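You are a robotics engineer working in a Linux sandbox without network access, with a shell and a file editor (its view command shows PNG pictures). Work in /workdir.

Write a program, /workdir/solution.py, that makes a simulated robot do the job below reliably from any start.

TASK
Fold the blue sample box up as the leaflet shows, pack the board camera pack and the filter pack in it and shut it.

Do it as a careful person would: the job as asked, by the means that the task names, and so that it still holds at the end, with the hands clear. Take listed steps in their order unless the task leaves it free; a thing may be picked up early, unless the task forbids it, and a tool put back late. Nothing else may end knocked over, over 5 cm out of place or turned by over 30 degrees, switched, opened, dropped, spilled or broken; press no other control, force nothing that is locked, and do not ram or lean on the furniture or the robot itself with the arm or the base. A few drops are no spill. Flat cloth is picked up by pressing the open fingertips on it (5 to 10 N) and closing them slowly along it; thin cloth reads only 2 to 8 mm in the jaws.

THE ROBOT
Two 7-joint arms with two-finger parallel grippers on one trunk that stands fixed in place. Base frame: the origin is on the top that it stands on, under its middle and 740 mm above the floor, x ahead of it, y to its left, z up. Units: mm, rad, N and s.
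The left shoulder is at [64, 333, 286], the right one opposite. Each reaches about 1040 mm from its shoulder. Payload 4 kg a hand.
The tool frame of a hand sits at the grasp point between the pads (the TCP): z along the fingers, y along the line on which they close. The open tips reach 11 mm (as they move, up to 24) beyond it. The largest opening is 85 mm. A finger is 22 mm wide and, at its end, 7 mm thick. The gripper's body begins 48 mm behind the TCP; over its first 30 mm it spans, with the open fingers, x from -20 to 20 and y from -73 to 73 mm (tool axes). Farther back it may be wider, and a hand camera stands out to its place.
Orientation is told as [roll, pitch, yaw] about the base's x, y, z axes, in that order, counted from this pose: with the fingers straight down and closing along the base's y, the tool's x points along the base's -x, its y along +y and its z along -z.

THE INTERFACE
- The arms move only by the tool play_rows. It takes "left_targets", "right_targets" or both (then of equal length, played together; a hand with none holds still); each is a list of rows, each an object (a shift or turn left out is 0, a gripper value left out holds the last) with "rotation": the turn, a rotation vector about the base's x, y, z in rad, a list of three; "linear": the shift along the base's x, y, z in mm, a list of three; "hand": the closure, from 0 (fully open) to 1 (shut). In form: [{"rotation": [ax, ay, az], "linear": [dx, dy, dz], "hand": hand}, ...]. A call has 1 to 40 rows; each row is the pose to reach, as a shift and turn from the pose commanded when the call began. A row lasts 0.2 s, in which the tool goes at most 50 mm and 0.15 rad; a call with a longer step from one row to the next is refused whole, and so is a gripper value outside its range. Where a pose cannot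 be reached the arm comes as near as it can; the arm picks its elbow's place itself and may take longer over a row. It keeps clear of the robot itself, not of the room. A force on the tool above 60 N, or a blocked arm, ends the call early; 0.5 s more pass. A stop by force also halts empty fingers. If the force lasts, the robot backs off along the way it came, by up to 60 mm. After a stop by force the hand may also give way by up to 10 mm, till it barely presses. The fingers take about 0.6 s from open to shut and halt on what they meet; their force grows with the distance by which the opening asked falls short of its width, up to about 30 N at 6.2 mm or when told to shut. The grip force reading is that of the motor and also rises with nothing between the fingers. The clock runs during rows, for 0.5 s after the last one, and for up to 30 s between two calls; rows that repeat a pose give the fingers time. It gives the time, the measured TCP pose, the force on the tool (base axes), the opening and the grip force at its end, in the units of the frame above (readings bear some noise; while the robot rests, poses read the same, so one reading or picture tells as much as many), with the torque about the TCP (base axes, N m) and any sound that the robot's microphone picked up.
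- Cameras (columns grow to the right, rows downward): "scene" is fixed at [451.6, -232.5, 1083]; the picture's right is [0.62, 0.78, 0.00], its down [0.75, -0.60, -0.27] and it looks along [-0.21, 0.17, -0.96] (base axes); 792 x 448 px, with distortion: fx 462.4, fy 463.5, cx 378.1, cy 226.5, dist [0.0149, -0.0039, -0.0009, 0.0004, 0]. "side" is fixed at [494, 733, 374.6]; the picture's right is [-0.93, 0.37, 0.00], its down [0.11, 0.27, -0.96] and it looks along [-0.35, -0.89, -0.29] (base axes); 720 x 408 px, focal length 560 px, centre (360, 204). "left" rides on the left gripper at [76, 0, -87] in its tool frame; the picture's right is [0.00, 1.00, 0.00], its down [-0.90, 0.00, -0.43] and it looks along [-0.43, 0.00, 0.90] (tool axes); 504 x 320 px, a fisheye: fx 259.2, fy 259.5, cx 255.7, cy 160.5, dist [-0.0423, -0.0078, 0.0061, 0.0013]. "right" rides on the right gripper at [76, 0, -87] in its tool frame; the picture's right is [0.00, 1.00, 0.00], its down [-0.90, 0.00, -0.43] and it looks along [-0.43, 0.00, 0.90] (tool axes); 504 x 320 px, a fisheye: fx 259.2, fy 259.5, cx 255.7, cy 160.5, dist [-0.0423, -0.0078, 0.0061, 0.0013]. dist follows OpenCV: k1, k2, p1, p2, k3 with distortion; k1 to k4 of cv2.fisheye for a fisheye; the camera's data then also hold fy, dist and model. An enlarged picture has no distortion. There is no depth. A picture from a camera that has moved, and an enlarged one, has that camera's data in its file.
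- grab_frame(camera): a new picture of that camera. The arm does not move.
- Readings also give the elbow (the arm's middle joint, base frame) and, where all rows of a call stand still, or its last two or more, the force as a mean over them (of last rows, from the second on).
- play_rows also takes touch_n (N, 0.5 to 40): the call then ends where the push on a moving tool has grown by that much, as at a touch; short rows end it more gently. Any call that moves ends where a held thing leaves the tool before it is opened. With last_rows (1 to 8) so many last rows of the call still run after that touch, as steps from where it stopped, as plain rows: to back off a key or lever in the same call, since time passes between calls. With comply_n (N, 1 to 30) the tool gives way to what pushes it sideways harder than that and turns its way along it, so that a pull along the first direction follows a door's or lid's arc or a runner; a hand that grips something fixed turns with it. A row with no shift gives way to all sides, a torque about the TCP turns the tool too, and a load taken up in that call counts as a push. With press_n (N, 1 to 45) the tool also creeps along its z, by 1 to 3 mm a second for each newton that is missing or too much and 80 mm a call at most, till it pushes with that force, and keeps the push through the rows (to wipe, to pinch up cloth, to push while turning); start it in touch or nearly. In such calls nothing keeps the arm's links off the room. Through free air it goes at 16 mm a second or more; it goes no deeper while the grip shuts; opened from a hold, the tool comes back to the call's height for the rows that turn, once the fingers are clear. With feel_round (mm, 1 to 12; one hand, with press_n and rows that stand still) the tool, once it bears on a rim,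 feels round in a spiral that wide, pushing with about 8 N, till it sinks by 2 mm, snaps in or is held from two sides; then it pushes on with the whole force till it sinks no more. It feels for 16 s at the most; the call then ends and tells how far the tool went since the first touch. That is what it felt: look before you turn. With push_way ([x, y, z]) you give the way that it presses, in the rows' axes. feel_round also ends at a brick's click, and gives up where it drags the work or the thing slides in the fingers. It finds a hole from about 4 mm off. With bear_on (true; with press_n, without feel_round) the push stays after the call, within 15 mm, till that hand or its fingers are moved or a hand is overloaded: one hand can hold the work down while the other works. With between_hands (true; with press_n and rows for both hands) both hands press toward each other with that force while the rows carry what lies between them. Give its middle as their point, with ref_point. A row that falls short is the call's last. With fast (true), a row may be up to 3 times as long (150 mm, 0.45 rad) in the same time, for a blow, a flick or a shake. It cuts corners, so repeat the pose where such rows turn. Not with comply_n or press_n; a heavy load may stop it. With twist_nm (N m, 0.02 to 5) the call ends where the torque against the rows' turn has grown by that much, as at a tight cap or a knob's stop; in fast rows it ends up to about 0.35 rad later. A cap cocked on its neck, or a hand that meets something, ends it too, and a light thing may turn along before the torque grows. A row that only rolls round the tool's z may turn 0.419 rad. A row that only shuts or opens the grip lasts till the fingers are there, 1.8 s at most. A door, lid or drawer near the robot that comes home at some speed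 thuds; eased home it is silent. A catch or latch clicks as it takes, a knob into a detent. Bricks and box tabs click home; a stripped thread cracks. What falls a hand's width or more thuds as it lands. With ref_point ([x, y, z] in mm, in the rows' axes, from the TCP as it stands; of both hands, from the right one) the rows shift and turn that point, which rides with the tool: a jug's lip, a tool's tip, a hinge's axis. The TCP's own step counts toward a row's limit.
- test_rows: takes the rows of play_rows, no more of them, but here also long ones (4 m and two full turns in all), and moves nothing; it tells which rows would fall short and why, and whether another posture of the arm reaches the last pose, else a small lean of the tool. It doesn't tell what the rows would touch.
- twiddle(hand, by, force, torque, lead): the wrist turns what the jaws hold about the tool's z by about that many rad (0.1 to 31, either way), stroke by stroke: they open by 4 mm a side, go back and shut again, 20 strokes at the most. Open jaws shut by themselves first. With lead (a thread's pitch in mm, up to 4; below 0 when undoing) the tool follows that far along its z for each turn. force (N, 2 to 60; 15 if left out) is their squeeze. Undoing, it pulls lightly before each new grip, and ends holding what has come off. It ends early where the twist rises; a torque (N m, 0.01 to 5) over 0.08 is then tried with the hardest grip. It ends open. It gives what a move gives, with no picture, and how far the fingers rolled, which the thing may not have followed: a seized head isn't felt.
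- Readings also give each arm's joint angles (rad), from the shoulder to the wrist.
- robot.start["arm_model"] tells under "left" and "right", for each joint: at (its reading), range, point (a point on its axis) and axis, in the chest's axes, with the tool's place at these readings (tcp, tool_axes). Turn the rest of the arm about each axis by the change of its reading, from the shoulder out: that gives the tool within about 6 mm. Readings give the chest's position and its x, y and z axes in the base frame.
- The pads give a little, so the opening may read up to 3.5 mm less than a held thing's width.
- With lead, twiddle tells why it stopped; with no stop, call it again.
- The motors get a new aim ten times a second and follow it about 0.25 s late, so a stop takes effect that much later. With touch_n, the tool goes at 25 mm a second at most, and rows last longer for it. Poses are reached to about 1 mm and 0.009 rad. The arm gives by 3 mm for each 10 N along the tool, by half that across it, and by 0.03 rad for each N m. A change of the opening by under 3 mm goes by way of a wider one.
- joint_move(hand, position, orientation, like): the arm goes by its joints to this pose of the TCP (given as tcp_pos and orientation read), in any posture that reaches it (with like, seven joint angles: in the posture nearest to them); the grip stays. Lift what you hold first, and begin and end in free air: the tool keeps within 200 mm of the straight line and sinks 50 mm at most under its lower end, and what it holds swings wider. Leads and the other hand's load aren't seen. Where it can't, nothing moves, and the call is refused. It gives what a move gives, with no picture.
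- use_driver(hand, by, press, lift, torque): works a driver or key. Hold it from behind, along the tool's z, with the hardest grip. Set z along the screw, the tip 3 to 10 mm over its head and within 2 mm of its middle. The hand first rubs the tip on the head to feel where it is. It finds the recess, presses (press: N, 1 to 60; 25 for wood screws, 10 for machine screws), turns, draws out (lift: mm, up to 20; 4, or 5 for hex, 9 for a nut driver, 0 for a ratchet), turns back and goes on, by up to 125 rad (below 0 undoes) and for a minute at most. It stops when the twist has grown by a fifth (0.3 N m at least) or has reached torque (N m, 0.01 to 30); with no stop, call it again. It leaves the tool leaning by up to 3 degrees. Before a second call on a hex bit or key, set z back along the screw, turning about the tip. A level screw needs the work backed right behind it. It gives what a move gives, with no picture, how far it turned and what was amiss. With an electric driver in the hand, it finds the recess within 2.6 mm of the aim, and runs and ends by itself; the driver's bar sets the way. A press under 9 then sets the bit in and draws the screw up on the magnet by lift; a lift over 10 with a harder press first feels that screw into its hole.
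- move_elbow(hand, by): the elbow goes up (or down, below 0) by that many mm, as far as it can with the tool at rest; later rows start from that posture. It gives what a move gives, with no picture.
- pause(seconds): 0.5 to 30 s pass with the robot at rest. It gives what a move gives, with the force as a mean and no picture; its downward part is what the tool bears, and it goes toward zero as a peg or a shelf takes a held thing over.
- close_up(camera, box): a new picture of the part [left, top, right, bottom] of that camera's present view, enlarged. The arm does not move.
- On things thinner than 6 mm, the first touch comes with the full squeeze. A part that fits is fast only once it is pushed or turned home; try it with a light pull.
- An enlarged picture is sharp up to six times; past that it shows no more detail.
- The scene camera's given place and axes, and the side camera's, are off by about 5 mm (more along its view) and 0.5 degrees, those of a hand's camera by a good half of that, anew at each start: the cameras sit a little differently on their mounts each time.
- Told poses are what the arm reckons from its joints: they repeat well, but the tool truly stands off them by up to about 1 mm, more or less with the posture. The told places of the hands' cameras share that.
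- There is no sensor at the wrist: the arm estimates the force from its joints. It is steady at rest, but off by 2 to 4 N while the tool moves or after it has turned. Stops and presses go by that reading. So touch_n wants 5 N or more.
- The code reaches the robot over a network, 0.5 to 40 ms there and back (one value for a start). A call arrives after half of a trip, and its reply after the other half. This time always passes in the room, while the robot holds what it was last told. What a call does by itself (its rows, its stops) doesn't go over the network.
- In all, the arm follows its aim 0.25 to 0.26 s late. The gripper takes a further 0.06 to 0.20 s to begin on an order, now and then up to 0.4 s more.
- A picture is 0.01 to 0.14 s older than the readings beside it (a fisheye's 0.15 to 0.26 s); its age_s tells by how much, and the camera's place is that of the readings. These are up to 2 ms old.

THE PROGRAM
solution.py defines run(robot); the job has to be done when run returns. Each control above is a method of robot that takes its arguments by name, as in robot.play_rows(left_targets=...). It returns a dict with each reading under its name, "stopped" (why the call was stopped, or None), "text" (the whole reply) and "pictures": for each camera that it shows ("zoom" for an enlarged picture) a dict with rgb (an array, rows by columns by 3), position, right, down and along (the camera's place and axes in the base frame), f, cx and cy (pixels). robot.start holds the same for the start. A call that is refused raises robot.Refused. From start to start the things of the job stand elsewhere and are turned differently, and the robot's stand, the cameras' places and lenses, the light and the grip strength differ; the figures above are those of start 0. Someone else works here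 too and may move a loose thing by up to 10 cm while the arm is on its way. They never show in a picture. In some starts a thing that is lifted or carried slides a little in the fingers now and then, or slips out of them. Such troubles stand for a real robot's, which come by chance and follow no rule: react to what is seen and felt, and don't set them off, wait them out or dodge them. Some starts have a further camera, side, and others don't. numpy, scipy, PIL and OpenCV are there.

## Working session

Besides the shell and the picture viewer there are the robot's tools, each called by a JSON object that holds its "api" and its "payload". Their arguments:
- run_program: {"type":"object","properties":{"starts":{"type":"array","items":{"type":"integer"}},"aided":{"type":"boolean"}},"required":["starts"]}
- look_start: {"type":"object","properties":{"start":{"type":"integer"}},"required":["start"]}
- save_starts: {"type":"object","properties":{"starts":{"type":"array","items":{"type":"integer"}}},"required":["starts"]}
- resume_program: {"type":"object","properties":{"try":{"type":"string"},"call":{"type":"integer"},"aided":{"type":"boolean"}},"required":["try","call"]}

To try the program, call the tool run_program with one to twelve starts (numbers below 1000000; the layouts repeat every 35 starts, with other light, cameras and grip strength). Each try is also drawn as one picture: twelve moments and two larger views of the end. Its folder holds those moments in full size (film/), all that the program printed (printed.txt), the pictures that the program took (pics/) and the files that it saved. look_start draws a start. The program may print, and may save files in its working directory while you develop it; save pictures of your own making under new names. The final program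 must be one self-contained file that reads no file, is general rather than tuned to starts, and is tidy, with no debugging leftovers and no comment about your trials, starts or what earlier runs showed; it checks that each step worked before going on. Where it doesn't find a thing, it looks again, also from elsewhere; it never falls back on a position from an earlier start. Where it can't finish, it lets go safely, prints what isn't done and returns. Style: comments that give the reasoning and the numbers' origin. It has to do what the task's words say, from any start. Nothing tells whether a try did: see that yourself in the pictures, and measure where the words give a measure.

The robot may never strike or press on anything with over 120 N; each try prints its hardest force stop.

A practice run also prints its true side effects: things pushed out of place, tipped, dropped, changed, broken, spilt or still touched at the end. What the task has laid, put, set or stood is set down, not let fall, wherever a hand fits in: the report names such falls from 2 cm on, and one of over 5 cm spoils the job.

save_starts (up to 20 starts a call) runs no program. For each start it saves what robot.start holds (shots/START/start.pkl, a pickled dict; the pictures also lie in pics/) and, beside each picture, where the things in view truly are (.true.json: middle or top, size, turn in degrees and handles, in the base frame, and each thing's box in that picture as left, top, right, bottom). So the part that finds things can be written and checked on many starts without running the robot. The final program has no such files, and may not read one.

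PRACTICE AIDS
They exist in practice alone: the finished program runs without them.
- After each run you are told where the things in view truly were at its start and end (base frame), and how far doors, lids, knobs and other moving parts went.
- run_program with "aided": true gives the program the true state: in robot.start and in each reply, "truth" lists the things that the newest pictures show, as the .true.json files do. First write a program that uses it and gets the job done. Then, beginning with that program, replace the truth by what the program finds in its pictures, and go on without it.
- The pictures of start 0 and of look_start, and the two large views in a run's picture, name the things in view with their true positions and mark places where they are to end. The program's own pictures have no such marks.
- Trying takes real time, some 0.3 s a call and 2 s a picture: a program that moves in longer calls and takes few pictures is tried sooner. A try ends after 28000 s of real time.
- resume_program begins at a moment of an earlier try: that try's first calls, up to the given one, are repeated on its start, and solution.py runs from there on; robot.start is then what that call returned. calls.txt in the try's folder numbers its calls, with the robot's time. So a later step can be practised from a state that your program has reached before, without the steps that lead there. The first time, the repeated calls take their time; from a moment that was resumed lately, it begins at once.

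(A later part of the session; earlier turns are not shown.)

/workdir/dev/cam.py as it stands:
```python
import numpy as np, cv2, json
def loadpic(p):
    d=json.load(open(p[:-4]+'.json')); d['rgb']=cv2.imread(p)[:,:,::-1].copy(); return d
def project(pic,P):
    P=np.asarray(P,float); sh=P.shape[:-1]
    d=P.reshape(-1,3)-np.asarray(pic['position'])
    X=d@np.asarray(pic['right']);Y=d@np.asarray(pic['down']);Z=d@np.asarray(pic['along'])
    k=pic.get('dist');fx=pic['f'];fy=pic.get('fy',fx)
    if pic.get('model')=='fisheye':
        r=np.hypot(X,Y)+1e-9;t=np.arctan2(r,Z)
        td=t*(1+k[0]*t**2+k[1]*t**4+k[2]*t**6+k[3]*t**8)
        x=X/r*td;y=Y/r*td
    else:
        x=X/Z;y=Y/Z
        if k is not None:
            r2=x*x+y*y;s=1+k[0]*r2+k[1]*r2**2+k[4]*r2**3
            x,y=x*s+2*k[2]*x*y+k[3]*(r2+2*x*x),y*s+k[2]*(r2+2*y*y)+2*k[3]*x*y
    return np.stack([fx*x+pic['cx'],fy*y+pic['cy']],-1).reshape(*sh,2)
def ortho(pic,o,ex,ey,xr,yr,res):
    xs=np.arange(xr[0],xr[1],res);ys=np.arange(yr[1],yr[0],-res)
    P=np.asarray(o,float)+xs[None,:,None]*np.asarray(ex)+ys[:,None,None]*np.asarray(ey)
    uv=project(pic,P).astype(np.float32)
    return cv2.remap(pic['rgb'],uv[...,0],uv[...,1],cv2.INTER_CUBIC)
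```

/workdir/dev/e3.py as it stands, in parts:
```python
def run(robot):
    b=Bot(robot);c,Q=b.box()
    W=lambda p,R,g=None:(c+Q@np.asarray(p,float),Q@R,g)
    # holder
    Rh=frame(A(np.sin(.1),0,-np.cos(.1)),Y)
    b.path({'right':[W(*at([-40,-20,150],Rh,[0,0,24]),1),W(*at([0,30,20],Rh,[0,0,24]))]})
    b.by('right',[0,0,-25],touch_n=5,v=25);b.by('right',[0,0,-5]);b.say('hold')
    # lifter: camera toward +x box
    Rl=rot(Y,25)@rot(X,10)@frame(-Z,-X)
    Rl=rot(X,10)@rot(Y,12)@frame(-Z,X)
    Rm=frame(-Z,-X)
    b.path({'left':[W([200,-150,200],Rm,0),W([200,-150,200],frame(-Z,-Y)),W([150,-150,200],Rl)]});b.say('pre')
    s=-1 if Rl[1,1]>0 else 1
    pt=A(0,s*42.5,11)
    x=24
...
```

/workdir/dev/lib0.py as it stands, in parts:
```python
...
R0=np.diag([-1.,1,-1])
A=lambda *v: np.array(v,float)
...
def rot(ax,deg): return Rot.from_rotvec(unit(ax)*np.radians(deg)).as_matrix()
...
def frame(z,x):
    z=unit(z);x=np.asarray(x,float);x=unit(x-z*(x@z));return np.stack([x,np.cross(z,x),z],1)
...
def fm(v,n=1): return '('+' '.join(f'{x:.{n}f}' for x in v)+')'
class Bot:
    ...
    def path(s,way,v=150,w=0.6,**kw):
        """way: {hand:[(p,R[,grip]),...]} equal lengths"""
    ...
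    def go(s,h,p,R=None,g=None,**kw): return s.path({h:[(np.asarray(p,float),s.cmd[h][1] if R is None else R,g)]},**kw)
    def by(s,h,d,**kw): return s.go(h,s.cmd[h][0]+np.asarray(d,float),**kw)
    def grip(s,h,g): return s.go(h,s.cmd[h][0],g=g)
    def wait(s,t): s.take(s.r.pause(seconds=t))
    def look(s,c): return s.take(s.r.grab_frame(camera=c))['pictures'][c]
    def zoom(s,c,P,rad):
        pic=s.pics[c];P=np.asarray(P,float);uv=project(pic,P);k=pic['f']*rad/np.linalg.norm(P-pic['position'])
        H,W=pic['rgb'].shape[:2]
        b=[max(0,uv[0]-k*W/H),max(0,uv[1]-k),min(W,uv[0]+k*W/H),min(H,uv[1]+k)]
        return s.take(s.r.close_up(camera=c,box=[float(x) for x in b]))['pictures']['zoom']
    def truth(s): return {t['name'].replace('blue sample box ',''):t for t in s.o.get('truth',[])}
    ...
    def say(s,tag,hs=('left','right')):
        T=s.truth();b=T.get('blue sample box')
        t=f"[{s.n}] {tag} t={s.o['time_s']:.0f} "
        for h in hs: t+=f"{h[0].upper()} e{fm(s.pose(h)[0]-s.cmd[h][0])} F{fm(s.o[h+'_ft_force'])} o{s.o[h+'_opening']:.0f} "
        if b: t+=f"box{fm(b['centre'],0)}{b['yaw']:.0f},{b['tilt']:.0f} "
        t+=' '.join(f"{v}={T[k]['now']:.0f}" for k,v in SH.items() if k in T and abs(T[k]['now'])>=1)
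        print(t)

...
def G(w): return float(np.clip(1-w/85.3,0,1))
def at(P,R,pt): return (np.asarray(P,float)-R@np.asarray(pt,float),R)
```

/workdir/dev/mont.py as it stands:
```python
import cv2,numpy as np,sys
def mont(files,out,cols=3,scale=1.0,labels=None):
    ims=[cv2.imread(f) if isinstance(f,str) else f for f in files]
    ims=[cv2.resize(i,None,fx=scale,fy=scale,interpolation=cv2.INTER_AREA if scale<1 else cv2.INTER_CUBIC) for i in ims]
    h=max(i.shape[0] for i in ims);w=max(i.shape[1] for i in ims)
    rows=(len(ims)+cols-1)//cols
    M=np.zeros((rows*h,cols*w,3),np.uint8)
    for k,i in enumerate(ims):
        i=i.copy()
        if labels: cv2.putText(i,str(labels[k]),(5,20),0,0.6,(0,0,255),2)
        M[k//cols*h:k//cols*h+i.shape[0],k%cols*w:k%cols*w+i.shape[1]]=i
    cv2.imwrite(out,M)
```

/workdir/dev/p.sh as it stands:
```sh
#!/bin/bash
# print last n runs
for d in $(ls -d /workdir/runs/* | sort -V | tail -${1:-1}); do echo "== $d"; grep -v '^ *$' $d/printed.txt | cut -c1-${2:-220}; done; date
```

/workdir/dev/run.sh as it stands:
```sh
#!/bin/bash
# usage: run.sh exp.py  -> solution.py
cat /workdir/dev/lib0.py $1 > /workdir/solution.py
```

```bash
/workdir/dev/p.sh
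```

```text
== /workdir/runs/009_start32
[3] hold t=7 L e(0.0 0.0 0.0) F(0.2 -0.2 -0.8) o85 R e(0.1 -0.1 4.5) F(-1.3 -3.1 14.1) o0 box(251 -30 2)104,0 
[5] pre t=17 L e(-0.4 -0.0 -0.2) F(-2.1 2.3 -0.1) o85 R e(0.1 0.0 4.5) F(-1.6 -2.7 13.8) o0 box(251 -30 2)104,0 
[6] over t=19 L e(-0.0 0.6 -0.6) F(-3.3 1.1 0.8) o85 R e(0.1 0.0 4.5) F(-1.2 -2.8 14.1) o0 box(251 -30 2)104,0 
[7] table t=21 L e(0.0 0.0 0.0) F(0.4 -1.0 0.8) o86 R e(0.1 0.1 4.9) F(-0.4 -0.1 0.8) o0 box(251 -30 2)104,0 
[9] edge t=24 L e(0.0 0.0 0.0) F(-0.3 1.2 0.9) o85 R e(0.1 -0.2 5.1) F(0.0 -0.4 0.4) o0 box(246 -32 2)104,0 
[  24.1 -110.8    3. ]
[11] arc3 t=24 L e(0.2 -0.6 -0.1) F(-0.3 1.4 0.1) o85 box(246 -32 2)104,0 
[12] arc6 t=25 L e(0.3 0.4 0.3) F(0.3 -0.1 -0.2) o85 box(246 -32 2)104,0 
[13] arc10 t=26 L e(0.5 0.4 0.0) F(0.4 -0.5 -0.3) o85 box(246 -32 2)104,0 
[14] arc15 t=27 L e(0.3 -0.0 -0.5) F(0.4 -0.2 -0.2) o85 box(246 -32 2)104,0 
[15] arc20 t=27 L e(-0.3 0.1 0.1) F(0.7 0.2 -0.2) o85 box(246 -32 2)104,0 
[16] arc30 t=28 L e(0.4 0.2 0.1) F(1.3 -0.4 0.4) o85 box(246 -32 2)104,0 
[17] arc40 t=29 L e(0.1 0.3 0.3) F(0.4 -1.3 -0.8) o85 box(246 -32 2)104,0 
[19] push60 t=30 L e(2.9 1.3 -1.1) F(5.5 2.1 -3.7) o84 box(246 -32 2)104,0 
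[20] rel60 t=32 box(246 -32 2)104,0 
[21] rel60 t=37 box(246 -32 2)104,0 
[22] push90 t=39 L e(13.4 3.7 -2.2) F(23.3 9.0 -8.0) o80 box(246 -32 2)104,0 
[23] rel90 t=41 box(246 -32 2)104,0 
[24] rel90 t=47 box(246 -32 2)104,0 
[25] push110 t=50 L e(5.1 1.5 -0.1) F(9.0 4.1 -3.0) o84 box(246 -32 2)104,0 
   >> stopped in row 11 (left hand): the force on the tool passed its limit at 60 N (the readings are from after the stop) (hand on the other arm); the commanded pose is now the measured one
[26] rel110 t=52 box(247 -33 2)104,0 
[27] rel110 t=58 box(247 -33 2)104,0 
   >> stopped in row 5 (left hand): the force on the tool passed its limit at 65 N (the readings are from after the stop) (hand on the other arm); the commanded pose is now the measured one
[28] push130 t=59 L e(0.0 0.0 0.0) F(1.0 -1.0 -0.1) o85 box(247 -33 2)104,0 
   >> stopped in row 17 (left hand): the force on the tool passed its limit at 65 N (the readings are from after the stop) (hand on the other arm); the commanded pose is now the measured one
[29] rel130 t=63 box(244 -34 2)104,0 
[30] rel130 t=68 box(244 -34 2)104,0 
[31] 30s t=99 L e(0.3 0.0 0.9) F(-0.1 0.5 2.4) o85 R e(-6.2 -4.0 6.0) F(-1.2 -1.5 3.2) o0 box(244 -34 2)104,0 
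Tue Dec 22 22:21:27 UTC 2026
```

```bash
cd /workdir/dev
python3 - <<'E'
s=open('e3.py').read()
s=s.replace("[0,30,20]","[-55,20,20]").replace("x=24","x=55").replace("b.by('right',[0,0,-5])","b.by('right',[0,0,0],press_n=25,bear_on=True)")
s=s.replace("b.by('right',[0,0,0],press_n=25,bear_on=True)","b.path({'right':[b.cmd['right']]*8},press_n=25,bear_on=True)")
open('e3.py','w').write(s)
E
./run.sh e3.py
```

```text
(no output)
```

{"api": "run_program", "payload": {"starts": [32], "aided": true}}

```text
start 32: the program ran to its end; ended at 103 s after 31 calls; force stops 0; side effects: sample box is still touched; picture: runs/010_start32/film.png
truly, at the start (base frame, mm): blue sample box middle [251.0, -30.0, 2.0], turned 104.0 degrees; board camera pack middle [208.0, -333.0, 10.0], turned -120.0 degrees; blue sample box inside top [247.0, -31.0, 3.0], turned 104.0 degrees; filter pack middle [81.0, 159.0, 9.0], turned 98.0 degrees; blue sample box front wall middle [333.0, -10.0, 2.0], turned to 0.0 degrees (shut 90.0, open 0.0); blue sample box right front ear middle [307.0, 95.0, 2.0], turned to -0.0 degrees (shut 90.0, open 0.0); blue sample box left front ear middle [357.0, -116.0, 2.0], turned to -0.0 degrees (shut 90.0, open 0.0)
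truly, at the end (base frame, mm): blue sample box middle [251.0, -29.0, 2.0], turned 104.0 degrees; board camera pack middle [208.0, -333.0, 10.0], turned -120.0 degrees; blue sample box inside top [247.0, -30.0, 3.0], turned 104.0 degrees; filter pack middle [81.0, 159.0, 9.0], turned 98.0 degrees; blue sample box right front ear middle [305.0, 96.0, 2.0], turned to -0.0 degrees (shut 90.0, open 0.0); blue sample box left outer wall middle [280.0, -145.0, 2.0], turned to 0.1 degrees (shut 90.0, open 0.0); blue sample box front wall middle [333.0, -9.0, 2.0], turned to 0.7 degrees (shut 90.0, open 0.0); blue sample box left back ear middle [197.0, -155.0, 2.0], turned to 0.0 degrees (shut 90.0, open 0.0); blue sample box back wall middle [169.0, -50.0, 2.0], turned to 0.0 degrees (shut 90.0, open 0.0); blue sample box right outer wall middle [222.0, 86.0, 2.0], turned to 0.0 degrees (shut 90.0, open 0.0); blue sample box left wall top middle [288.0, -178.0, 2.0], turned to -0.0 degrees (shut 90.0, open 0.0); blue sample box left front ear middle [358.0, -115.0, 2.0], turned to 0.0 degrees (shut 90.0, open 0.0); blue sample box right wall top middle [214.0, 119.0, 2.0], turned to -0.0 degrees (shut 90.0, open 0.0); blue sample box left inner wall middle [296.0, -210.0, 2.0], turned to -0.0 degrees (shut 90.0, open 0.0); blue sample box right inner wall middle [206.0, 151.0, 2.0], turned to -0.0 degrees (shut 90.0, open 0.0); blue sample box left lid wing middle [112.0, -166.0, 2.0], turned to 0.0 degrees (shut 90.0, open 0.0)
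truly, parts that move: blue sample box front wall turns from 90 (shut) to 0 (open) degrees: 0 at the start, 0 to 0.8 on the way, 0.7 at the end; blue sample box right front ear turns from 90 (shut) to 0 (open) degrees: -0 at the start, -0 to -0 on the way, -0 at the end; blue sample box left front ear turns from 90 (shut) to 0 (open) degrees: -0 at the start, -0 to -0 on the way, 0 at the end; blue sample box left outer wall turns from 90 (shut) to 0 (open) degrees: -0 at the start, -0 to 0.1 on the way, 0.1 at the end; blue sample box left back ear turns from 90 (shut) to 0 (open) degrees: 0 at the start, 0 to 0 on the way, 0 at the end; blue sample box back wall turns from 90 (shut) to 0 (open) degrees: -0 at the start, -0 to -0 on the way, 0 at the end; blue sample box left wall top turns from 90 (shut) to 0 (open) degrees: 0 at the start, 0 to 0 on the way, -0 at the end; blue sample box left inner wall turns from 90 (shut) to 0 (open) degrees: 0 at the start, 0 to 0 on the way, -0 at the end
```

```bash
/workdir/dev/p.sh
```

```text
== /workdir/runs/010_start32
[3] hold t=9 L e(0.0 0.0 0.0) F(-0.1 0.0 -0.9) o85 R e(0.0 0.0 0.0) F(-1.6 -3.9 23.9) o0 box(251 -30 2)104,0 
[5] pre t=19 L e(0.2 -0.2 -0.2) F(-3.3 2.2 -0.2) o85 R e(0.1 0.1 0.0) F(-1.6 -4.2 22.5) o0 box(251 -30 2)104,0 
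[6] over t=21 L e(-0.8 0.6 -0.3) F(-2.6 1.4 0.9) o85 R e(0.1 0.2 0.0) F(-2.3 -4.4 23.0) o0 box(251 -30 2)104,0 
[7] table t=23 L e(0.0 0.0 0.0) F(-0.6 0.7 1.4) o86 R e(0.1 0.2 0.0) F(-2.3 -4.4 23.4) o0 box(251 -30 2)104,0 
[9] edge t=25 L e(0.0 0.0 0.0) F(-0.1 -1.6 0.3) o85 R e(-0.1 0.3 0.0) F(-2.5 -4.2 22.5) o0 box(251 -30 2)104,0 
[  55.2 -115.     3. ]
[11] arc3 t=26 L e(-0.4 0.4 0.5) F(-0.1 -2.1 -1.5) o85 box(251 -30 2)104,0 
[12] arc6 t=27 L e(0.6 0.2 -0.1) F(-0.4 -2.2 -1.9) o85 box(251 -30 2)104,0 
[13] arc10 t=27 L e(-0.7 -0.6 0.2) F(-0.1 -1.2 -1.3) o85 box(251 -30 2)104,0 
[14] arc15 t=28 L e(-0.0 -0.3 0.5) F(0.4 -1.8 -1.9) o85 box(251 -30 2)104,0 
[15] arc20 t=29 L e(0.2 0.2 0.3) F(-0.4 -3.0 -2.1) o85 box(251 -30 2)104,0 
[16] arc30 t=30 L e(-0.4 0.5 0.0) F(-0.5 -2.2 -2.7) o85 box(251 -30 2)104,0 
[17] arc40 t=31 L e(0.3 -0.1 0.2) F(0.6 -2.6 -3.0) o85 box(251 -30 2)104,0 
[19] push60 t=33 L e(-0.2 0.9 0.6) F(-0.6 -3.6 -1.5) o85 box(251 -30 2)104,0 
[20] rel60 t=34 box(251 -30 2)104,0 
[21] rel60 t=40 box(251 -30 2)104,0 
[22] push90 t=42 L e(-0.4 0.2 0.3) F(1.9 -1.9 -1.4) o85 box(251 -30 2)104,0 
[23] rel90 t=44 box(251 -30 2)104,0 
[24] rel90 t=49 box(251 -29 2)104,0 
[25] push110 t=52 L e(-0.2 -0.5 0.3) F(1.2 -0.8 -0.5) o85 box(251 -29 2)104,0 
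[26] rel110 t=55 box(251 -29 2)104,0 
[27] rel110 t=60 box(251 -29 2)104,0 
[28] push130 t=64 L e(-0.2 -0.3 0.0) F(1.2 -1.8 0.5) o85 box(251 -29 2)104,0 
[29] rel130 t=67 box(251 -29 2)104,0 
[30] rel130 t=72 box(251 -29 2)104,0 
[31] 30s t=103 L e(-0.2 0.5 -0.1) F(-0.4 -1.2 0.8) o85 R e(0.5 0.8 0.1) F(-2.7 -2.4 25.2) o0 box(251 -29 2)104,0 
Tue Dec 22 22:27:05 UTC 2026
```

```bash
cd /workdir/dev; cat > e4.py <<'E'
def run(robot):
    b=Bot(robot);c,Q=A(251,-30,0),rot(Z,104)
    W=lambda p,R,g=None:(c+Q@np.asarray(p,float),Q@R,g)
    Rl=rot(X,10)@rot(Y,12)@frame(-Z,X)
    s=-1 if Rl[1,1]>0 else 1
    pt=A(0,s*42.5,11);x=55
    for k in range(3):
        b.by('left',Q@A(0,1,0));b.say('pre',['left'])
    p,R=b.cmd['left'];P=Q.T@(p+R@pt-c);print(P)
    H=A(x,-54,1.5)
    for a in (3,6,10,15,20,30,40):
        b.path({'left':[W(*at(H+rot(X,-a)@(P-H),Rl,pt))]},v=25);b.say(f'arc{a}',['left'])
    b.look('scene')
    def push(a,r=50):
        d=rot(X,-a)@A(0,-r,-1.5)
        Rp=rot(X,min(35,max(10,a-80)))@rot(Y,12)@frame(-Z,X)
        return W(*at(H+d,Rp,pt))
    for a in (60,90,110,130):
        b.path({'left':[push(k) for k in range(40,a+1,10)]},v=50);b.say(f'push{a}',['left'])
        if a==90: b.zoom('side',c+Q@A(0,-50,50),150)
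        b.path({'left':[push(k) for k in range(a,19,-10)]},v=50);b.say(f'rel{a}',[])
        b.wait(5);b.say(f'rel{a}',[])
    b.wait(30);b.say('30s',[])
    print(' '*3000)
E
sed -i "s/        pic=s.pics\[c\];P=/        pic=s.pics[c] if c in s.pics else s.look(c);P=/" lib0.py
./run.sh e4.py; sed -n 8,11p ../runs/010_start32/calls.txt
```

```text
8 23.3 s play_rows
9 25.2 s play_rows
10 25.2 s close_up
11 25.9 s play_rows
```

{"api": "resume_program", "payload": {"try": "010_start32", "call": 9, "aided": true}}

```text
start 32: the program ran to its end; ended at 105 s after 26 calls; force stops 0; side effects: sample box is still touched; picture: runs/011_start32/film.png
truly, at the start (base frame, mm): blue sample box middle [251.0, -30.0, 2.0], turned 104.0 degrees; board camera pack middle [208.0, -333.0, 10.0], turned -120.0 degrees; blue sample box inside top [247.0, -31.0, 3.0], turned 104.0 degrees; filter pack middle [81.0, 159.0, 9.0], turned 98.0 degrees; blue sample box front wall middle [333.0, -10.0, 2.0], turned to 0.0 degrees (shut 90.0, open 0.0); blue sample box right front ear middle [307.0, 95.0, 2.0], turned to -0.0 degrees (shut 90.0, open 0.0); blue sample box left front ear middle [357.0, -116.0, 2.0], turned to -0.0 degrees (shut 90.0, open 0.0)
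truly, at the end (base frame, mm): blue sample box middle [250.0, -29.0, 2.0], turned 104.0 degrees; board camera pack middle [208.0, -333.0, 10.0], turned -120.0 degrees; blue sample box inside top [246.0, -30.0, 3.0], turned 104.0 degrees; filter pack middle [81.0, 159.0, 9.0], turned 98.0 degrees; blue sample box right front ear middle [304.0, 97.0, 2.0], turned to -0.0 degrees (shut 90.0, open 0.0); blue sample box front wall middle [332.0, -8.0, 2.0], turned to 0.0 degrees (shut 90.0, open 0.0); blue sample box left outer wall middle [280.0, -144.0, 2.0], turned to 0.1 degrees (shut 90.0, open 0.0); blue sample box left back ear middle [197.0, -155.0, 2.0], turned to 0.1 degrees (shut 90.0, open 0.0); blue sample box back wall middle [168.0, -50.0, 2.0], turned to 0.0 degrees (shut 90.0, open 0.0); blue sample box right outer wall middle [221.0, 86.0, 2.0], turned to 0.0 degrees (shut 90.0, open 0.0); blue sample box left wall top middle [288.0, -177.0, 2.0], turned to -0.0 degrees (shut 90.0, open 0.0); blue sample box left front ear middle [358.0, -114.0, 2.0], turned to 0.0 degrees (shut 90.0, open 0.0); blue sample box right wall top middle [212.0, 119.0, 2.0], turned to -0.0 degrees (shut 90.0, open 0.0); blue sample box left inner wall middle [297.0, -209.0, 2.0], turned to -0.0 degrees (shut 90.0, open 0.0); blue sample box right inner wall middle [204.0, 151.0, 2.0], turned to -0.0 degrees (shut 90.0, open 0.0); blue sample box left lid wing middle [112.0, -167.0, 2.0], turned to 0.0 degrees (shut 90.0, open 0.0)
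truly, parts that move: blue sample box front wall turns from 90 (shut) to 0 (open) degrees: 0 at the start, 0 to 9.2 on the way, 0 at the end; blue sample box right front ear turns from 90 (shut) to 0 (open) degrees: -0 at the start, -0 to -0 on the way, -0 at the end; blue sample box left front ear turns from 90 (shut) to 0 (open) degrees: -0 at the start, -0 to -0 on the way, 0 at the end; blue sample box left outer wall turns from 90 (shut) to 0 (open) degrees: -0 at the start, -0 to 0.1 on the way, 0.1 at the end; blue sample box left back ear turns from 90 (shut) to 0 (open) degrees: 0 at the start, 0 to 0.1 on the way, 0.1 at the end; blue sample box back wall turns from 90 (shut) to 0 (open) degrees: -0 at the start, -0 to -0 on the way, 0 at the end; blue sample box left wall top turns from 90 (shut) to 0 (open) degrees: 0 at the start, 0 to 0 on the way, -0 at the end; blue sample box left inner wall turns from 90 (shut) to 0 (open) degrees: 0 at the start, 0 to 0 on the way, -0 at the end
```

```bash
/workdir/dev/p.sh
```

```text
== /workdir/runs/011_start32
[1] pre t=26 L e(0.6 0.2 0.4) F(1.8 -2.4 -0.3) o85 box(251 -30 2)104,0 
[2] pre t=27 L e(1.4 0.4 0.3) F(4.3 -1.1 -0.6) o85 box(251 -30 2)104,0 
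[3] pre t=27 L e(2.6 0.5 0.4) F(4.0 -1.0 -0.5) o85 box(251 -30 2)104,0 
[  55.4 -112.1    3.1]
[4] arc3 t=28 L e(1.9 0.6 -0.3) F(5.0 -0.1 -2.6) o85 box(250 -30 2)104,0 F=3
[5] arc6 t=29 L e(2.1 0.8 -0.4) F(3.9 -0.8 -2.6) o85 box(250 -30 2)104,0 F=6
[6] arc10 t=29 L e(1.3 1.1 -0.6) F(4.3 -0.9 -3.4) o85 box(250 -29 2)104,0 F=9
[7] arc15 t=30 L e(-0.8 -0.2 0.1) F(-0.7 -1.8 -1.9) o85 box(250 -29 2)104,0 
[8] arc20 t=31 L e(-0.1 0.1 0.4) F(0.1 -2.8 -3.0) o85 box(250 -29 2)104,0 
[9] arc30 t=32 L e(-0.0 -0.1 -0.1) F(0.2 -2.7 -1.6) o85 box(250 -29 2)104,0 
[10] arc40 t=34 L e(-0.7 -0.5 0.0) F(0.3 -1.7 -1.3) o85 box(250 -29 2)104,0 
[12] push60 t=35 L e(0.2 0.4 0.2) F(0.4 -1.1 -1.4) o85 box(250 -29 2)104,0 
[13] rel60 t=36 box(250 -29 2)104,0 
[14] rel60 t=42 box(250 -29 2)104,0 
[15] push90 t=44 L e(-0.3 -0.1 0.0) F(-0.5 -1.6 -0.5) o85 box(250 -29 2)104,0 
[18] rel90 t=46 box(250 -29 2)104,0 
[19] rel90 t=51 box(250 -29 2)104,0 
[20] push110 t=54 L e(-0.3 0.0 0.0) F(0.3 -0.3 -0.8) o85 box(250 -29 2)104,0 
[21] rel110 t=57 box(250 -29 2)104,0 
[22] rel110 t=62 box(250 -29 2)104,0 
[23] push130 t=65 L e(0.1 -0.0 -0.2) F(0.6 -1.6 -0.4) o85 box(250 -29 2)104,0 
[24] rel130 t=69 box(250 -29 2)104,0 
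[25] rel130 t=74 box(250 -29 2)104,0 
[26] 30s t=105 box(250 -29 2)104,0 
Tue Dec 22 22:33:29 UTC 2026
```

```bash
cd /workdir/dev; python3 - <<'E'
s=open('e4.py').read()
s=s.replace("""    for k in range(3):
        b.by('left',Q@A(0,1,0));b.say('pre',['left'])""","""    b.by('left',Q@A(0,7,-.5));b.say('pre',['left'])""")
s=s.replace("for a in (3,6,10,15,20,30,40):","for a in (8,16,24,32,40):").replace("v=25);b.say(f'arc","v=40);b.say(f'arc")
open('e4.py','w').write(s)
E
./run.sh e4.py
```

```text
(no output)
```

{"api": "resume_program", "payload": {"try": "010_start32", "call": 9, "aided": true}}

```text
start 32: the program ran to its end; ended at 101 s after 22 calls; force stops 0; side effects: sample box is still touched; picture: runs/012_start32/film.png
truly, at the start (base frame, mm): blue sample box middle [251.0, -30.0, 2.0], turned 104.0 degrees; board camera pack middle [208.0, -333.0, 10.0], turned -120.0 degrees; blue sample box inside top [247.0, -31.0, 3.0], turned 104.0 degrees; filter pack middle [81.0, 159.0, 9.0], turned 98.0 degrees; blue sample box front wall middle [333.0, -10.0, 2.0], turned to 0.0 degrees (shut 90.0, open 0.0); blue sample box right front ear middle [307.0, 95.0, 2.0], turned to -0.0 degrees (shut 90.0, open 0.0); blue sample box left front ear middle [357.0, -116.0, 2.0], turned to -0.0 degrees (shut 90.0, open 0.0)
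truly, at the end (base frame, mm): blue sample box middle [250.0, -29.0, 2.0], turned 105.0 degrees; board camera pack middle [208.0, -333.0, 10.0], turned -120.0 degrees; blue sample box inside top [246.0, -30.0, 3.0], turned 105.0 degrees; filter pack middle [81.0, 159.0, 9.0], turned 98.0 degrees; blue sample box right front ear middle [302.0, 97.0, 2.0], turned to -0.0 degrees (shut 90.0, open 0.0); blue sample box front wall middle [331.0, -7.0, 2.0], turned to 0.0 degrees (shut 90.0, open 0.0); blue sample box left outer wall middle [280.0, -144.0, 2.0], turned to 0.1 degrees (shut 90.0, open 0.0); blue sample box left back ear middle [197.0, -156.0, 2.0], turned to 0.1 degrees (shut 90.0, open 0.0); blue sample box back wall middle [168.0, -51.0, 2.0], turned to 0.0 degrees (shut 90.0, open 0.0); blue sample box right outer wall middle [219.0, 86.0, 2.0], turned to 0.0 degrees (shut 90.0, open 0.0); blue sample box left wall top middle [289.0, -177.0, 2.0], turned to -0.0 degrees (shut 90.0, open 0.0); blue sample box left front ear middle [358.0, -113.0, 2.0], turned to 0.0 degrees (shut 90.0, open 0.0); blue sample box right wall top middle [210.0, 119.0, 2.0], turned to -0.0 degrees (shut 90.0, open 0.0); blue sample box left inner wall middle [298.0, -209.0, 2.0], turned to -0.0 degrees (shut 90.0, open 0.0); blue sample box right inner wall middle [202.0, 151.0, 2.0], turned to -0.0 degrees (shut 90.0, open 0.0); blue sample box left lid wing middle [113.0, -168.0, 2.0], turned to 0.0 degrees (shut 90.0, open 0.0)
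truly, parts that move: blue sample box front wall turns from 90 (shut) to 0 (open) degrees: 0 at the start, 0 to 6.6 on the way, 0 at the end; blue sample box right front ear turns from 90 (shut) to 0 (open) degrees: -0 at the start, -0 to -0 on the way, -0 at the end; blue sample box left front ear turns from 90 (shut) to 0 (open) degrees: -0 at the start, -0 to -0 on the way, 0 at the end; blue sample box left outer wall turns from 90 (shut) to 0 (open) degrees: 0 at the start, 0 to 0.1 on the way, 0.1 at the end; blue sample box left back ear turns from 90 (shut) to 0 (open) degrees: 0 at the start, 0 to 0.1 on the way, 0.1 at the end; blue sample box back wall turns from 90 (shut) to 0 (open) degrees: 0 at the start, 0 to 0 on the way, 0 at the end; blue sample box right outer wall turns from 90 (shut) to 0 (open) degrees: 0 at the start, 0 to 0.1 on the way, 0 at the end; blue sample box left wall top turns from 90 (shut) to 0 (open) degrees: -0 at the start, -0 to -0 on the way, -0 at the end
```

```bash
/workdir/dev/p.sh
```

```text
== /workdir/runs/012_start32
[1] pre t=26 L e(4.2 1.9 0.6) F(7.0 1.7 -0.3) o86 box(250 -29 2)105,0 
[  55.4 -108.1    2.6]
[2] arc8 t=27 L e(3.9 1.8 -0.5) F(5.6 0.9 -2.6) o86 box(249 -29 2)105,0 F=7
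[3] arc16 t=28 L e(-0.4 -0.7 -0.2) F(-0.3 -1.4 -0.8) o85 box(249 -29 2)105,0 
[4] arc24 t=28 L e(-0.3 -0.5 -0.4) F(0.3 -2.1 -1.2) o85 box(249 -29 2)105,0 
[5] arc32 t=29 L e(-0.2 -0.3 -0.5) F(-0.1 -3.6 -1.4) o85 box(249 -29 2)105,0 
[6] arc40 t=30 L e(-0.1 0.2 0.2) F(-0.5 -3.0 -1.0) o85 box(249 -29 2)105,0 
[8] push60 t=31 L e(-0.4 -0.4 -0.2) F(0.4 -2.6 -1.0) o85 box(249 -29 2)105,0 
[9] rel60 t=32 box(249 -29 2)105,0 
[10] rel60 t=38 box(249 -29 2)105,0 
[11] push90 t=40 L e(-0.3 0.4 -0.1) F(1.1 -0.7 -1.4) o85 box(249 -29 2)105,0 
[14] rel90 t=42 box(249 -29 2)105,0 
[15] rel90 t=47 box(249 -29 2)105,0 
[16] push110 t=50 L e(-0.3 -0.8 0.3) F(0.9 0.5 -1.8) o85 box(249 -29 2)105,0 
[17] rel110 t=53 box(249 -29 2)105,0 
[18] rel110 t=58 box(249 -29 2)105,0 
[19] push130 t=62 L e(-0.4 -0.1 -0.4) F(0.6 -1.5 -1.4) o85 box(249 -29 2)105,0 
[20] rel130 t=65 box(250 -29 2)105,0 
[21] rel130 t=70 box(250 -29 2)105,0 
[22] 30s t=101 box(250 -29 2)105,0 
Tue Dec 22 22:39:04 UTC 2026
```

```bash
cd /workdir/dev; cat > e5.py <<'E'
def run(robot):
    b=Bot(robot);c,Q=A(251,-30,0),rot(Z,104)
    b.look('left');P=c+Q@A(55,-115,5)
    b.zoom('left',P,22);b.zoom('side',P,45)
    b.by('left',[0,0,100]);b.go('left',[380,60,150],R0,0);b.look('left');b.zoom('left',b.cmd['left'][0]+[0,43,0],25)
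    b.zoom('side',b.cmd['left'][0]+[0,0,50],110)
    b.go('left',[380,60,150],rot(Z,90)@R0,0);b.zoom('side',b.cmd['left'][0]+[0,0,50],110)
    b.grip('left',1);b.zoom('side',b.cmd['left'][0]+[0,0,0],50)
    print(' '*3000)
E
./run.sh e5.py
```

```text
(no output)
```

{"api": "resume_program", "payload": {"try": "010_start32", "call": 9, "aided": true}}

```text
start 32: the program ran to its end; ended at 32 s after 13 calls; force stops 0; side effects: sample box is still touched; picture: runs/013_start32/film.png
truly, at the start (base frame, mm): blue sample box middle [251.0, -30.0, 2.0], turned 104.0 degrees; board camera pack middle [208.0, -333.0, 10.0], turned -120.0 degrees; blue sample box inside top [247.0, -31.0, 3.0], turned 104.0 degrees; filter pack middle [81.0, 159.0, 9.0], turned 98.0 degrees; blue sample box front wall middle [333.0, -10.0, 2.0], turned to 0.0 degrees (shut 90.0, open 0.0); blue sample box right front ear middle [307.0, 95.0, 2.0], turned to -0.0 degrees (shut 90.0, open 0.0); blue sample box left front ear middle [357.0, -116.0, 2.0], turned to -0.0 degrees (shut 90.0, open 0.0)
truly, at the end (base frame, mm): blue sample box middle [251.0, -30.0, 2.0], turned 104.0 degrees; board camera pack middle [208.0, -333.0, 10.0], turned -120.0 degrees; blue sample box inside top [247.0, -31.0, 3.0], turned 104.0 degrees; filter pack middle [81.0, 159.0, 9.0], turned 98.0 degrees; blue sample box left outer wall middle [279.0, -145.0, 2.0], turned to 0.0 degrees (shut 90.0, open 0.0); blue sample box left back ear middle [196.0, -155.0, 2.0], turned to 0.0 degrees (shut 90.0, open 0.0); blue sample box back wall middle [169.0, -50.0, 2.0], turned to 0.0 degrees (shut 90.0, open 0.0); blue sample box left wall top middle [288.0, -178.0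, 2.0], turned to -0.0 degrees (shut 90.0, open 0.0); blue sample box left front ear middle [358.0, -115.0, 2.0], turned to 0.0 degrees (shut 90.0, open 0.0); blue sample box front wall middle [332.0, -9.0, 2.0], turned to 0.6 degrees (shut 90.0, open 0.0); blue sample box left inner wall middle [296.0, -210.0, 2.0], turned to -0.0 degrees (shut 90.0, open 0.0); blue sample box left lid wing middle [112.0, -166.0, 2.0], turned to 0.0 degrees (shut 90.0, open 0.0); blue sample box lid middle [88.0, -70.0, 2.0], turned to -0.0 degrees (shut 90.0, open 0.0); blue sample box right front ear middle [305.0, 96.0, 2.0], turned to -0.0 degrees (shut 90.0, open 0.0); blue sample box right outer wall middle [222.0, 86.0, 2.0], turned to 0.0 degrees (shut 90.0, open 0.0); blue sample box right back ear middle [144.0, 56.0, 2.0], turned to 0.0 degrees (shut 90.0, open 0.0)
truly, parts that move: blue sample box front wall turns from 90 (shut) to 0 (open) degrees: 0 at the start, 0 to 0.6 on the way, 0.6 at the end; blue sample box right front ear turns from 90 (shut) to 0 (open) degrees: -0 at the start, -0 to -0 on the way, -0 at the end; blue sample box left front ear turns from 90 (shut) to 0 (open) degrees: -0 at the start, -0 to -0 on the way, 0 at the end; blue sample box left outer wall turns from 90 (shut) to 0 (open) degrees: 0 at the start, 0 to 0 on the way, 0 at the end; blue sample box left back ear turns from 90 (shut) to 0 (open) degrees: 0 at the start, 0 to 0 on the way, 0 at the end; blue sample box back wall turns from 90 (shut) to 0 (open) degrees: 0 at the start, 0 to 0 on the way, 0 at the end; blue sample box right outer wall turns from 90 (shut) to 0 (open) degrees: 0 at the start, 0 to 0 on the way, 0 at the end; blue sample box left wall top turns from 90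 (shut) to 0 (open) degrees: -0 at the start, -0 to -0 on the way, -0 at the end
```

```bash
cd /workdir/dev; cat > z.py <<'E'
import sys,glob,os
from mont import *
d=sorted(glob.glob('/workdir/runs/*'),key=lambda p:int(os.path.basename(p).split('_')[0]))[-1]
pat=sys.argv[1] if len(sys.argv)>1 else 'zoom'
f=sorted(glob.glob(d+f'/pics/*{pat}*.png'))
if len(sys.argv)>4: f=eval('f'+sys.argv[4])
mont(f,'/workdir/dev/a.png',int(sys.argv[2]) if len(sys.argv)>2 else 3,float(sys.argv[3]) if len(sys.argv)>3 else .8,[os.path.basename(x)[:-4] for x in f]);print(d,len(f))
E
python3 z.py zoom 3 0.85
```

```text
/workdir/runs/013_start32 6
```

View /workdir/dev/a.png

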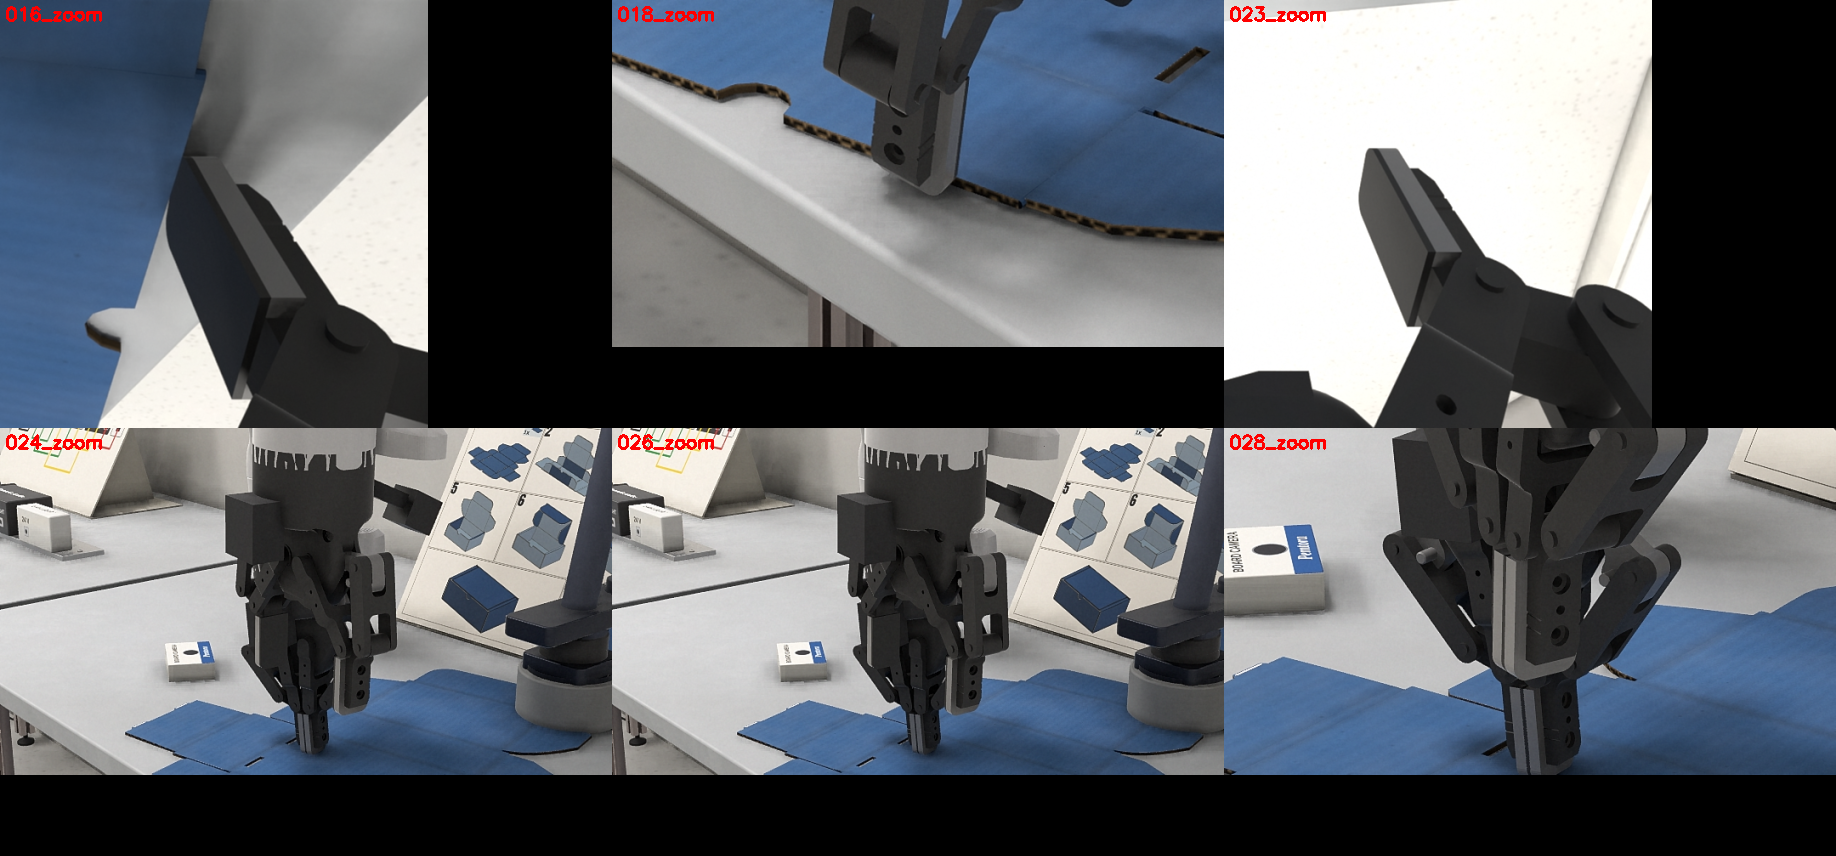

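```bash
cd /workdir/dev
cat > e6.py <<'E'
def run(robot):
    b=Bot(robot);c,Q=A(251,-30,0),rot(Z,104)
    W=lambda p,R,g=None:(c+Q@np.asarray(p,float),Q@R,g)
    b.by('left',Q@A(0,-5,10))
    b.path({'right':[b.cmd['right']]*8},press_n=42,bear_on=True)
    x=62;H=A(x,-54,1.5)
    for tilt,pre,v,top in ((3,3,40,16),(3,5,40,16),(3,5,150,16),(10,5,150,16),(3,5,150,30),(3,5,150,45)):
        Rl=rot(X,tilt)@frame(-Z,X);s=-1 if Rl[1,1]>0 else 1;pt=A(0,s*42.5,11)
        b.path({'left':[W(*at([x,-121,10],Rl,pt))]})
        b.by('left',[0,0,-15],touch_n=5,v=15)
        b.by('left',Q@A(0,12,0),touch_n=6,v=10)
        b.by('left',Q@A(0,pre,0));
        p,R=b.cmd['left'];P=Q.T@(p+R@pt-c);b.say(f'{tilt,pre,v,top} P{fm(P)}',['left'])
        b.path({'left':[W(*at(H+rot(X,-a)@(P-H),Rl,pt)) for a in np.linspace(0,top,2+top//12)[1:]]},v=v);b.say(f'  arc',['left'])
        b.wait(1);b.say(f'  wait',['left'])
        b.by('left',Q@A(0,-35,0));b.say('  off',[])
        if b.truth()['front wall']['now']>4:break
    print(' '*3000)
E
./run.sh e6.py
```

```text
(no output)
```

{"api": "resume_program", "payload": {"try": "010_start32", "call": 9, "aided": true}}

```text
start 32: the program ran to its end; ended at 78 s after 44 calls; force stops 0; side effects: sample box is still touched; picture: runs/014_start32/film.png
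truly, at the start (base frame, mm): blue sample box middle [251.0, -30.0, 2.0], turned 104.0 degrees; board camera pack middle [208.0, -333.0, 10.0], turned -120.0 degrees; blue sample box inside top [247.0, -31.0, 3.0], turned 104.0 degrees; filter pack middle [81.0, 159.0, 9.0], turned 98.0 degrees; blue sample box front wall middle [333.0, -10.0, 2.0], turned to 0.0 degrees (shut 90.0, open 0.0); blue sample box right front ear middle [307.0, 95.0, 2.0], turned to -0.0 degrees (shut 90.0, open 0.0); blue sample box left front ear middle [357.0, -116.0, 2.0], turned to -0.0 degrees (shut 90.0, open 0.0)
truly, at the end (base frame, mm): blue sample box middle [248.0, -29.0, 2.0], turned 106.0 degrees; board camera pack middle [208.0, -333.0, 10.0], turned -120.0 degrees; blue sample box inside top [245.0, -30.0, 3.0], turned 106.0 degrees; filter pack middle [81.0, 159.0, 9.0], turned 98.0 degrees; blue sample box right front ear middle [298.0, 98.0, 10.0], turned to -0.0 degrees (shut 90.0, open 0.0); blue sample box front wall middle [328.0, -6.0, 11.0], turned to 17.9 degrees (shut 90.0, open 0.0); blue sample box left outer wall middle [280.0, -143.0, 2.0], turned to 0.1 degrees (shut 90.0, open 0.0); blue sample box left back ear middle [197.0, -156.0, 2.0], turned to 0.1 degrees (shut 90.0, open 0.0); blue sample box back wall middle [167.0, -51.0, 2.0], turned to 0.1 degrees (shut 90.0, open 0.0); blue sample box left wall top middle [289.0, -176.0, 2.0], turned to -0.0 degrees (shut 90.0, open 0.0); blue sample box left front ear middle [356.0, -111.0, 10.0], turned to 0.0 degrees (shut 90.0, open 0.0); blue sample box right outer wall middle [217.0, 86.0, 2.0], turned to 0.0 degrees (shut 90.0, open 0.0); blue sample box left inner wall middle [298.0, -208.0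, 2.0], turned to -0.0 degrees (shut 90.0, open 0.0); blue sample box right wall top middle [208.0, 119.0, 2.0], turned to -0.0 degrees (shut 90.0, open 0.0); blue sample box left lid wing middle [113.0, -169.0, 2.0], turned to 0.0 degrees (shut 90.0, open 0.0); blue sample box lid middle [87.0, -73.0, 2.0], turned to -0.1 degrees (shut 90.0, open 0.0)
truly, parts that move: blue sample box front wall turns from 90 (shut) to 0 (open) degrees: 0 at the start, 0 to 41.9 on the way, 17.9 at the end; blue sample box right front ear turns from 90 (shut) to 0 (open) degrees: -0 at the start, -0 to -0 on the way, -0 at the end; blue sample box left front ear turns from 90 (shut) to 0 (open) degrees: -0 at the start, -0 to -0 on the way, 0 at the end; blue sample box left outer wall turns from 90 (shut) to 0 (open) degrees: 0 at the start, 0 to 0.1 on the way, 0.1 at the end; blue sample box left back ear turns from 90 (shut) to 0 (open) degrees: 0 at the start, 0 to 0.1 on the way, 0.1 at the end; blue sample box back wall turns from 90 (shut) to 0 (open) degrees: 0 at the start, 0 to 0.1 on the way, 0.1 at the end; blue sample box right outer wall turns from 90 (shut) to 0 (open) degrees: 0 at the start, 0 to 0 on the way, 0 at the end; blue sample box left wall top turns from 90 (shut) to 0 (open) degrees: -0 at the start, -0 to -0 on the way, -0 at the end
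```

```bash
/workdir/dev/p.sh
```

```text
== /workdir/runs/014_start32
[6] (3, 3, 40, 16) P(61.5 -111.6 0.4) t=33 L e(2.7 0.7 0.2) F(6.5 -0.3 -1.9) o85 box(251 -29 2)104,0 F=1
[7]   arc t=34 L e(-0.0 -0.1 -0.3) F(0.9 -0.2 -1.1) o85 box(251 -29 2)104,0 
[8]   wait t=36 L e(-0.0 0.1 -0.3) F(1.1 0.0 -1.2) o85 box(251 -29 2)104,0 
[9]   off t=36 box(251 -29 2)104,0 
[13] (3, 5, 40, 16) P(62.4 -109.6 0.6) t=41 L e(4.3 1.0 -0.1) F(8.8 3.9 -1.4) o85 box(250 -29 2)104,0 
[14]   arc t=42 L e(3.6 1.3 -1.2) F(7.8 3.2 -2.5) o86 box(250 -29 2)104,0 F=14
[15]   wait t=44 L e(3.5 1.4 -1.1) F(7.7 3.2 -2.5) o85 box(250 -29 2)104,0 F=14
[16]   off t=44 box(250 -29 2)104,0 
[20] (3, 5, 150, 16) P(61.9 -108.6 0.6) t=49 L e(4.5 1.3 0.1) F(8.2 2.0 0.3) o86 box(250 -29 2)104,0 
[21]   arc t=50 L e(3.7 1.8 -1.4) F(5.5 2.7 -2.8) o85 box(250 -29 2)105,0 F=13
[22]   wait t=52 L e(3.6 1.9 -1.4) F(5.4 2.5 -2.8) o85 box(250 -29 2)105,0 F=13
[23]   off t=53 box(250 -29 2)105,0 
[27] (10, 5, 150, 16) P(62.4 -107.8 1.1) t=58 L e(4.4 0.8 -0.2) F(7.9 0.6 -1.3) o85 box(250 -29 2)105,0 
[28]   arc t=59 L e(3.9 1.1 -1.0) F(8.0 1.2 -4.2) o86 box(249 -29 2)105,0 F=14
[29]   wait t=60 L e(3.8 1.2 -1.1) F(7.7 1.2 -4.0) o86 box(249 -29 2)105,0 F=14
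[30]   off t=61 box(249 -29 2)105,0 
[34] (3, 5, 150, 30) P(61.7 -107.7 0.8) t=66 L e(4.4 1.1 0.0) F(8.9 3.6 -1.1) o86 box(249 -29 2)105,0 
[35]   arc t=67 L e(-0.5 0.4 -1.0) F(-0.3 0.9 -1.3) o85 box(249 -29 2)105,0 F=4
[36]   wait t=69 L e(-0.1 0.3 -1.0) F(0.0 0.7 -1.3) o85 box(249 -29 2)105,0 F=4
[37]   off t=70 box(249 -29 2)105,0 F=4
[41] (3, 5, 150, 45) P(62.2 -103.8 0.4) t=74 L e(6.7 2.3 0.8) F(10.3 3.7 1.7) o86 box(249 -29 2)105,0 F=5
[42]   arc t=76 L e(5.7 2.2 0.8) F(8.4 5.2 3.2) o86 box(248 -29 2)106,0 F=42
[43]   wait t=77 L e(5.6 2.2 0.8) F(8.3 5.2 3.1) o86 box(248 -29 2)106,0 F=42
[44]   off t=78 box(248 -29 2)106,0 F=18
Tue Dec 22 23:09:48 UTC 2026
```

```bash
cd /workdir/dev
tail -3 ../runs/014_start32/calls.txt
cat > e7.py <<'E'
def run(robot):
    b=Bot(robot);c,Q=A(248,-29,0),rot(Z,106)
    W=lambda p,R,g=None:(c+Q@np.asarray(p,float),Q@R,g)
    x=62;H=A(x,-54,1.5)
    Rl=frame(-Z,X);s=-1 if Rl[1,1]>0 else 1;pt=A(0,s*42.5,11)
    def push(a,m=12):
        a_=np.radians(a)
        if a<=90: d=A(0,-61*np.cos(a_)-1.5*np.sin(a_),max(1,61*np.sin(a_)-m))
        else: d=rot(X,-a)@A(0,-(61-m),-1.5)
        return W(*at(H+d,Rl,pt))
    b.path({'left':[W(*at([x,-135,40],Rl,pt)),W(*at([x,-122,6],Rl,pt))]})
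    lo=15
    for a in (60,90,105,115,130):
        b.path({'left':[push(k) for k in range(lo,a+1,5)]},v=50);b.say(f'push{a}',['left'])
        lo=a-40
        b.path({'left':[push(k) for k in range(a,lo-1,-5)]},v=50);b.say(f' rel',[])
        if a==115: b.wait(30);b.say(f' 30s',[])
    b.by('left',[0,0,60])
    # grasp, bend back to 90 rest
    def hold(a,g): return W(*at(H+rot(X,-a)@A(0,-35,0),rot(X,90-a)@Rl,[0,0,24]),g)
    a=b.truth()['front wall']['now']
    b.path({'left':[W(*at(H+A(0,10,90),Rl,[0,0,24]),G(40)),hold(a,G(40))]});b.grip('left',1);b.say('grasp',['left'])
    b.path({'left':[hold(k,1) for k in (95,85,75,66)]});b.say('back',['left'])
    b.grip('left',G(70));b.say('rel',['left'])
    b.path({'left':[hold(90,G(70))]});b.grip('left',1)
    b.by('right',[0,0,120]);b.go('right',[330,-250,200])
    p,R=b.cmd['left'];T=rot(Z,90)@Q.T
    b.go('left',A(280,0,0)+T@(p-c),T@R,v=80);b.say('moved',['left'])
    b.grip('left',G(60));b.by('left',[0,0,100]);b.go('left',[330,250,200]);b.look('scene');b.say('end')
    print(' '*3000)
E
./run.sh e7.py
```

```text
51 75.6 s play_rows
52 77.1 s pause
53 78.0 s play_rows
```

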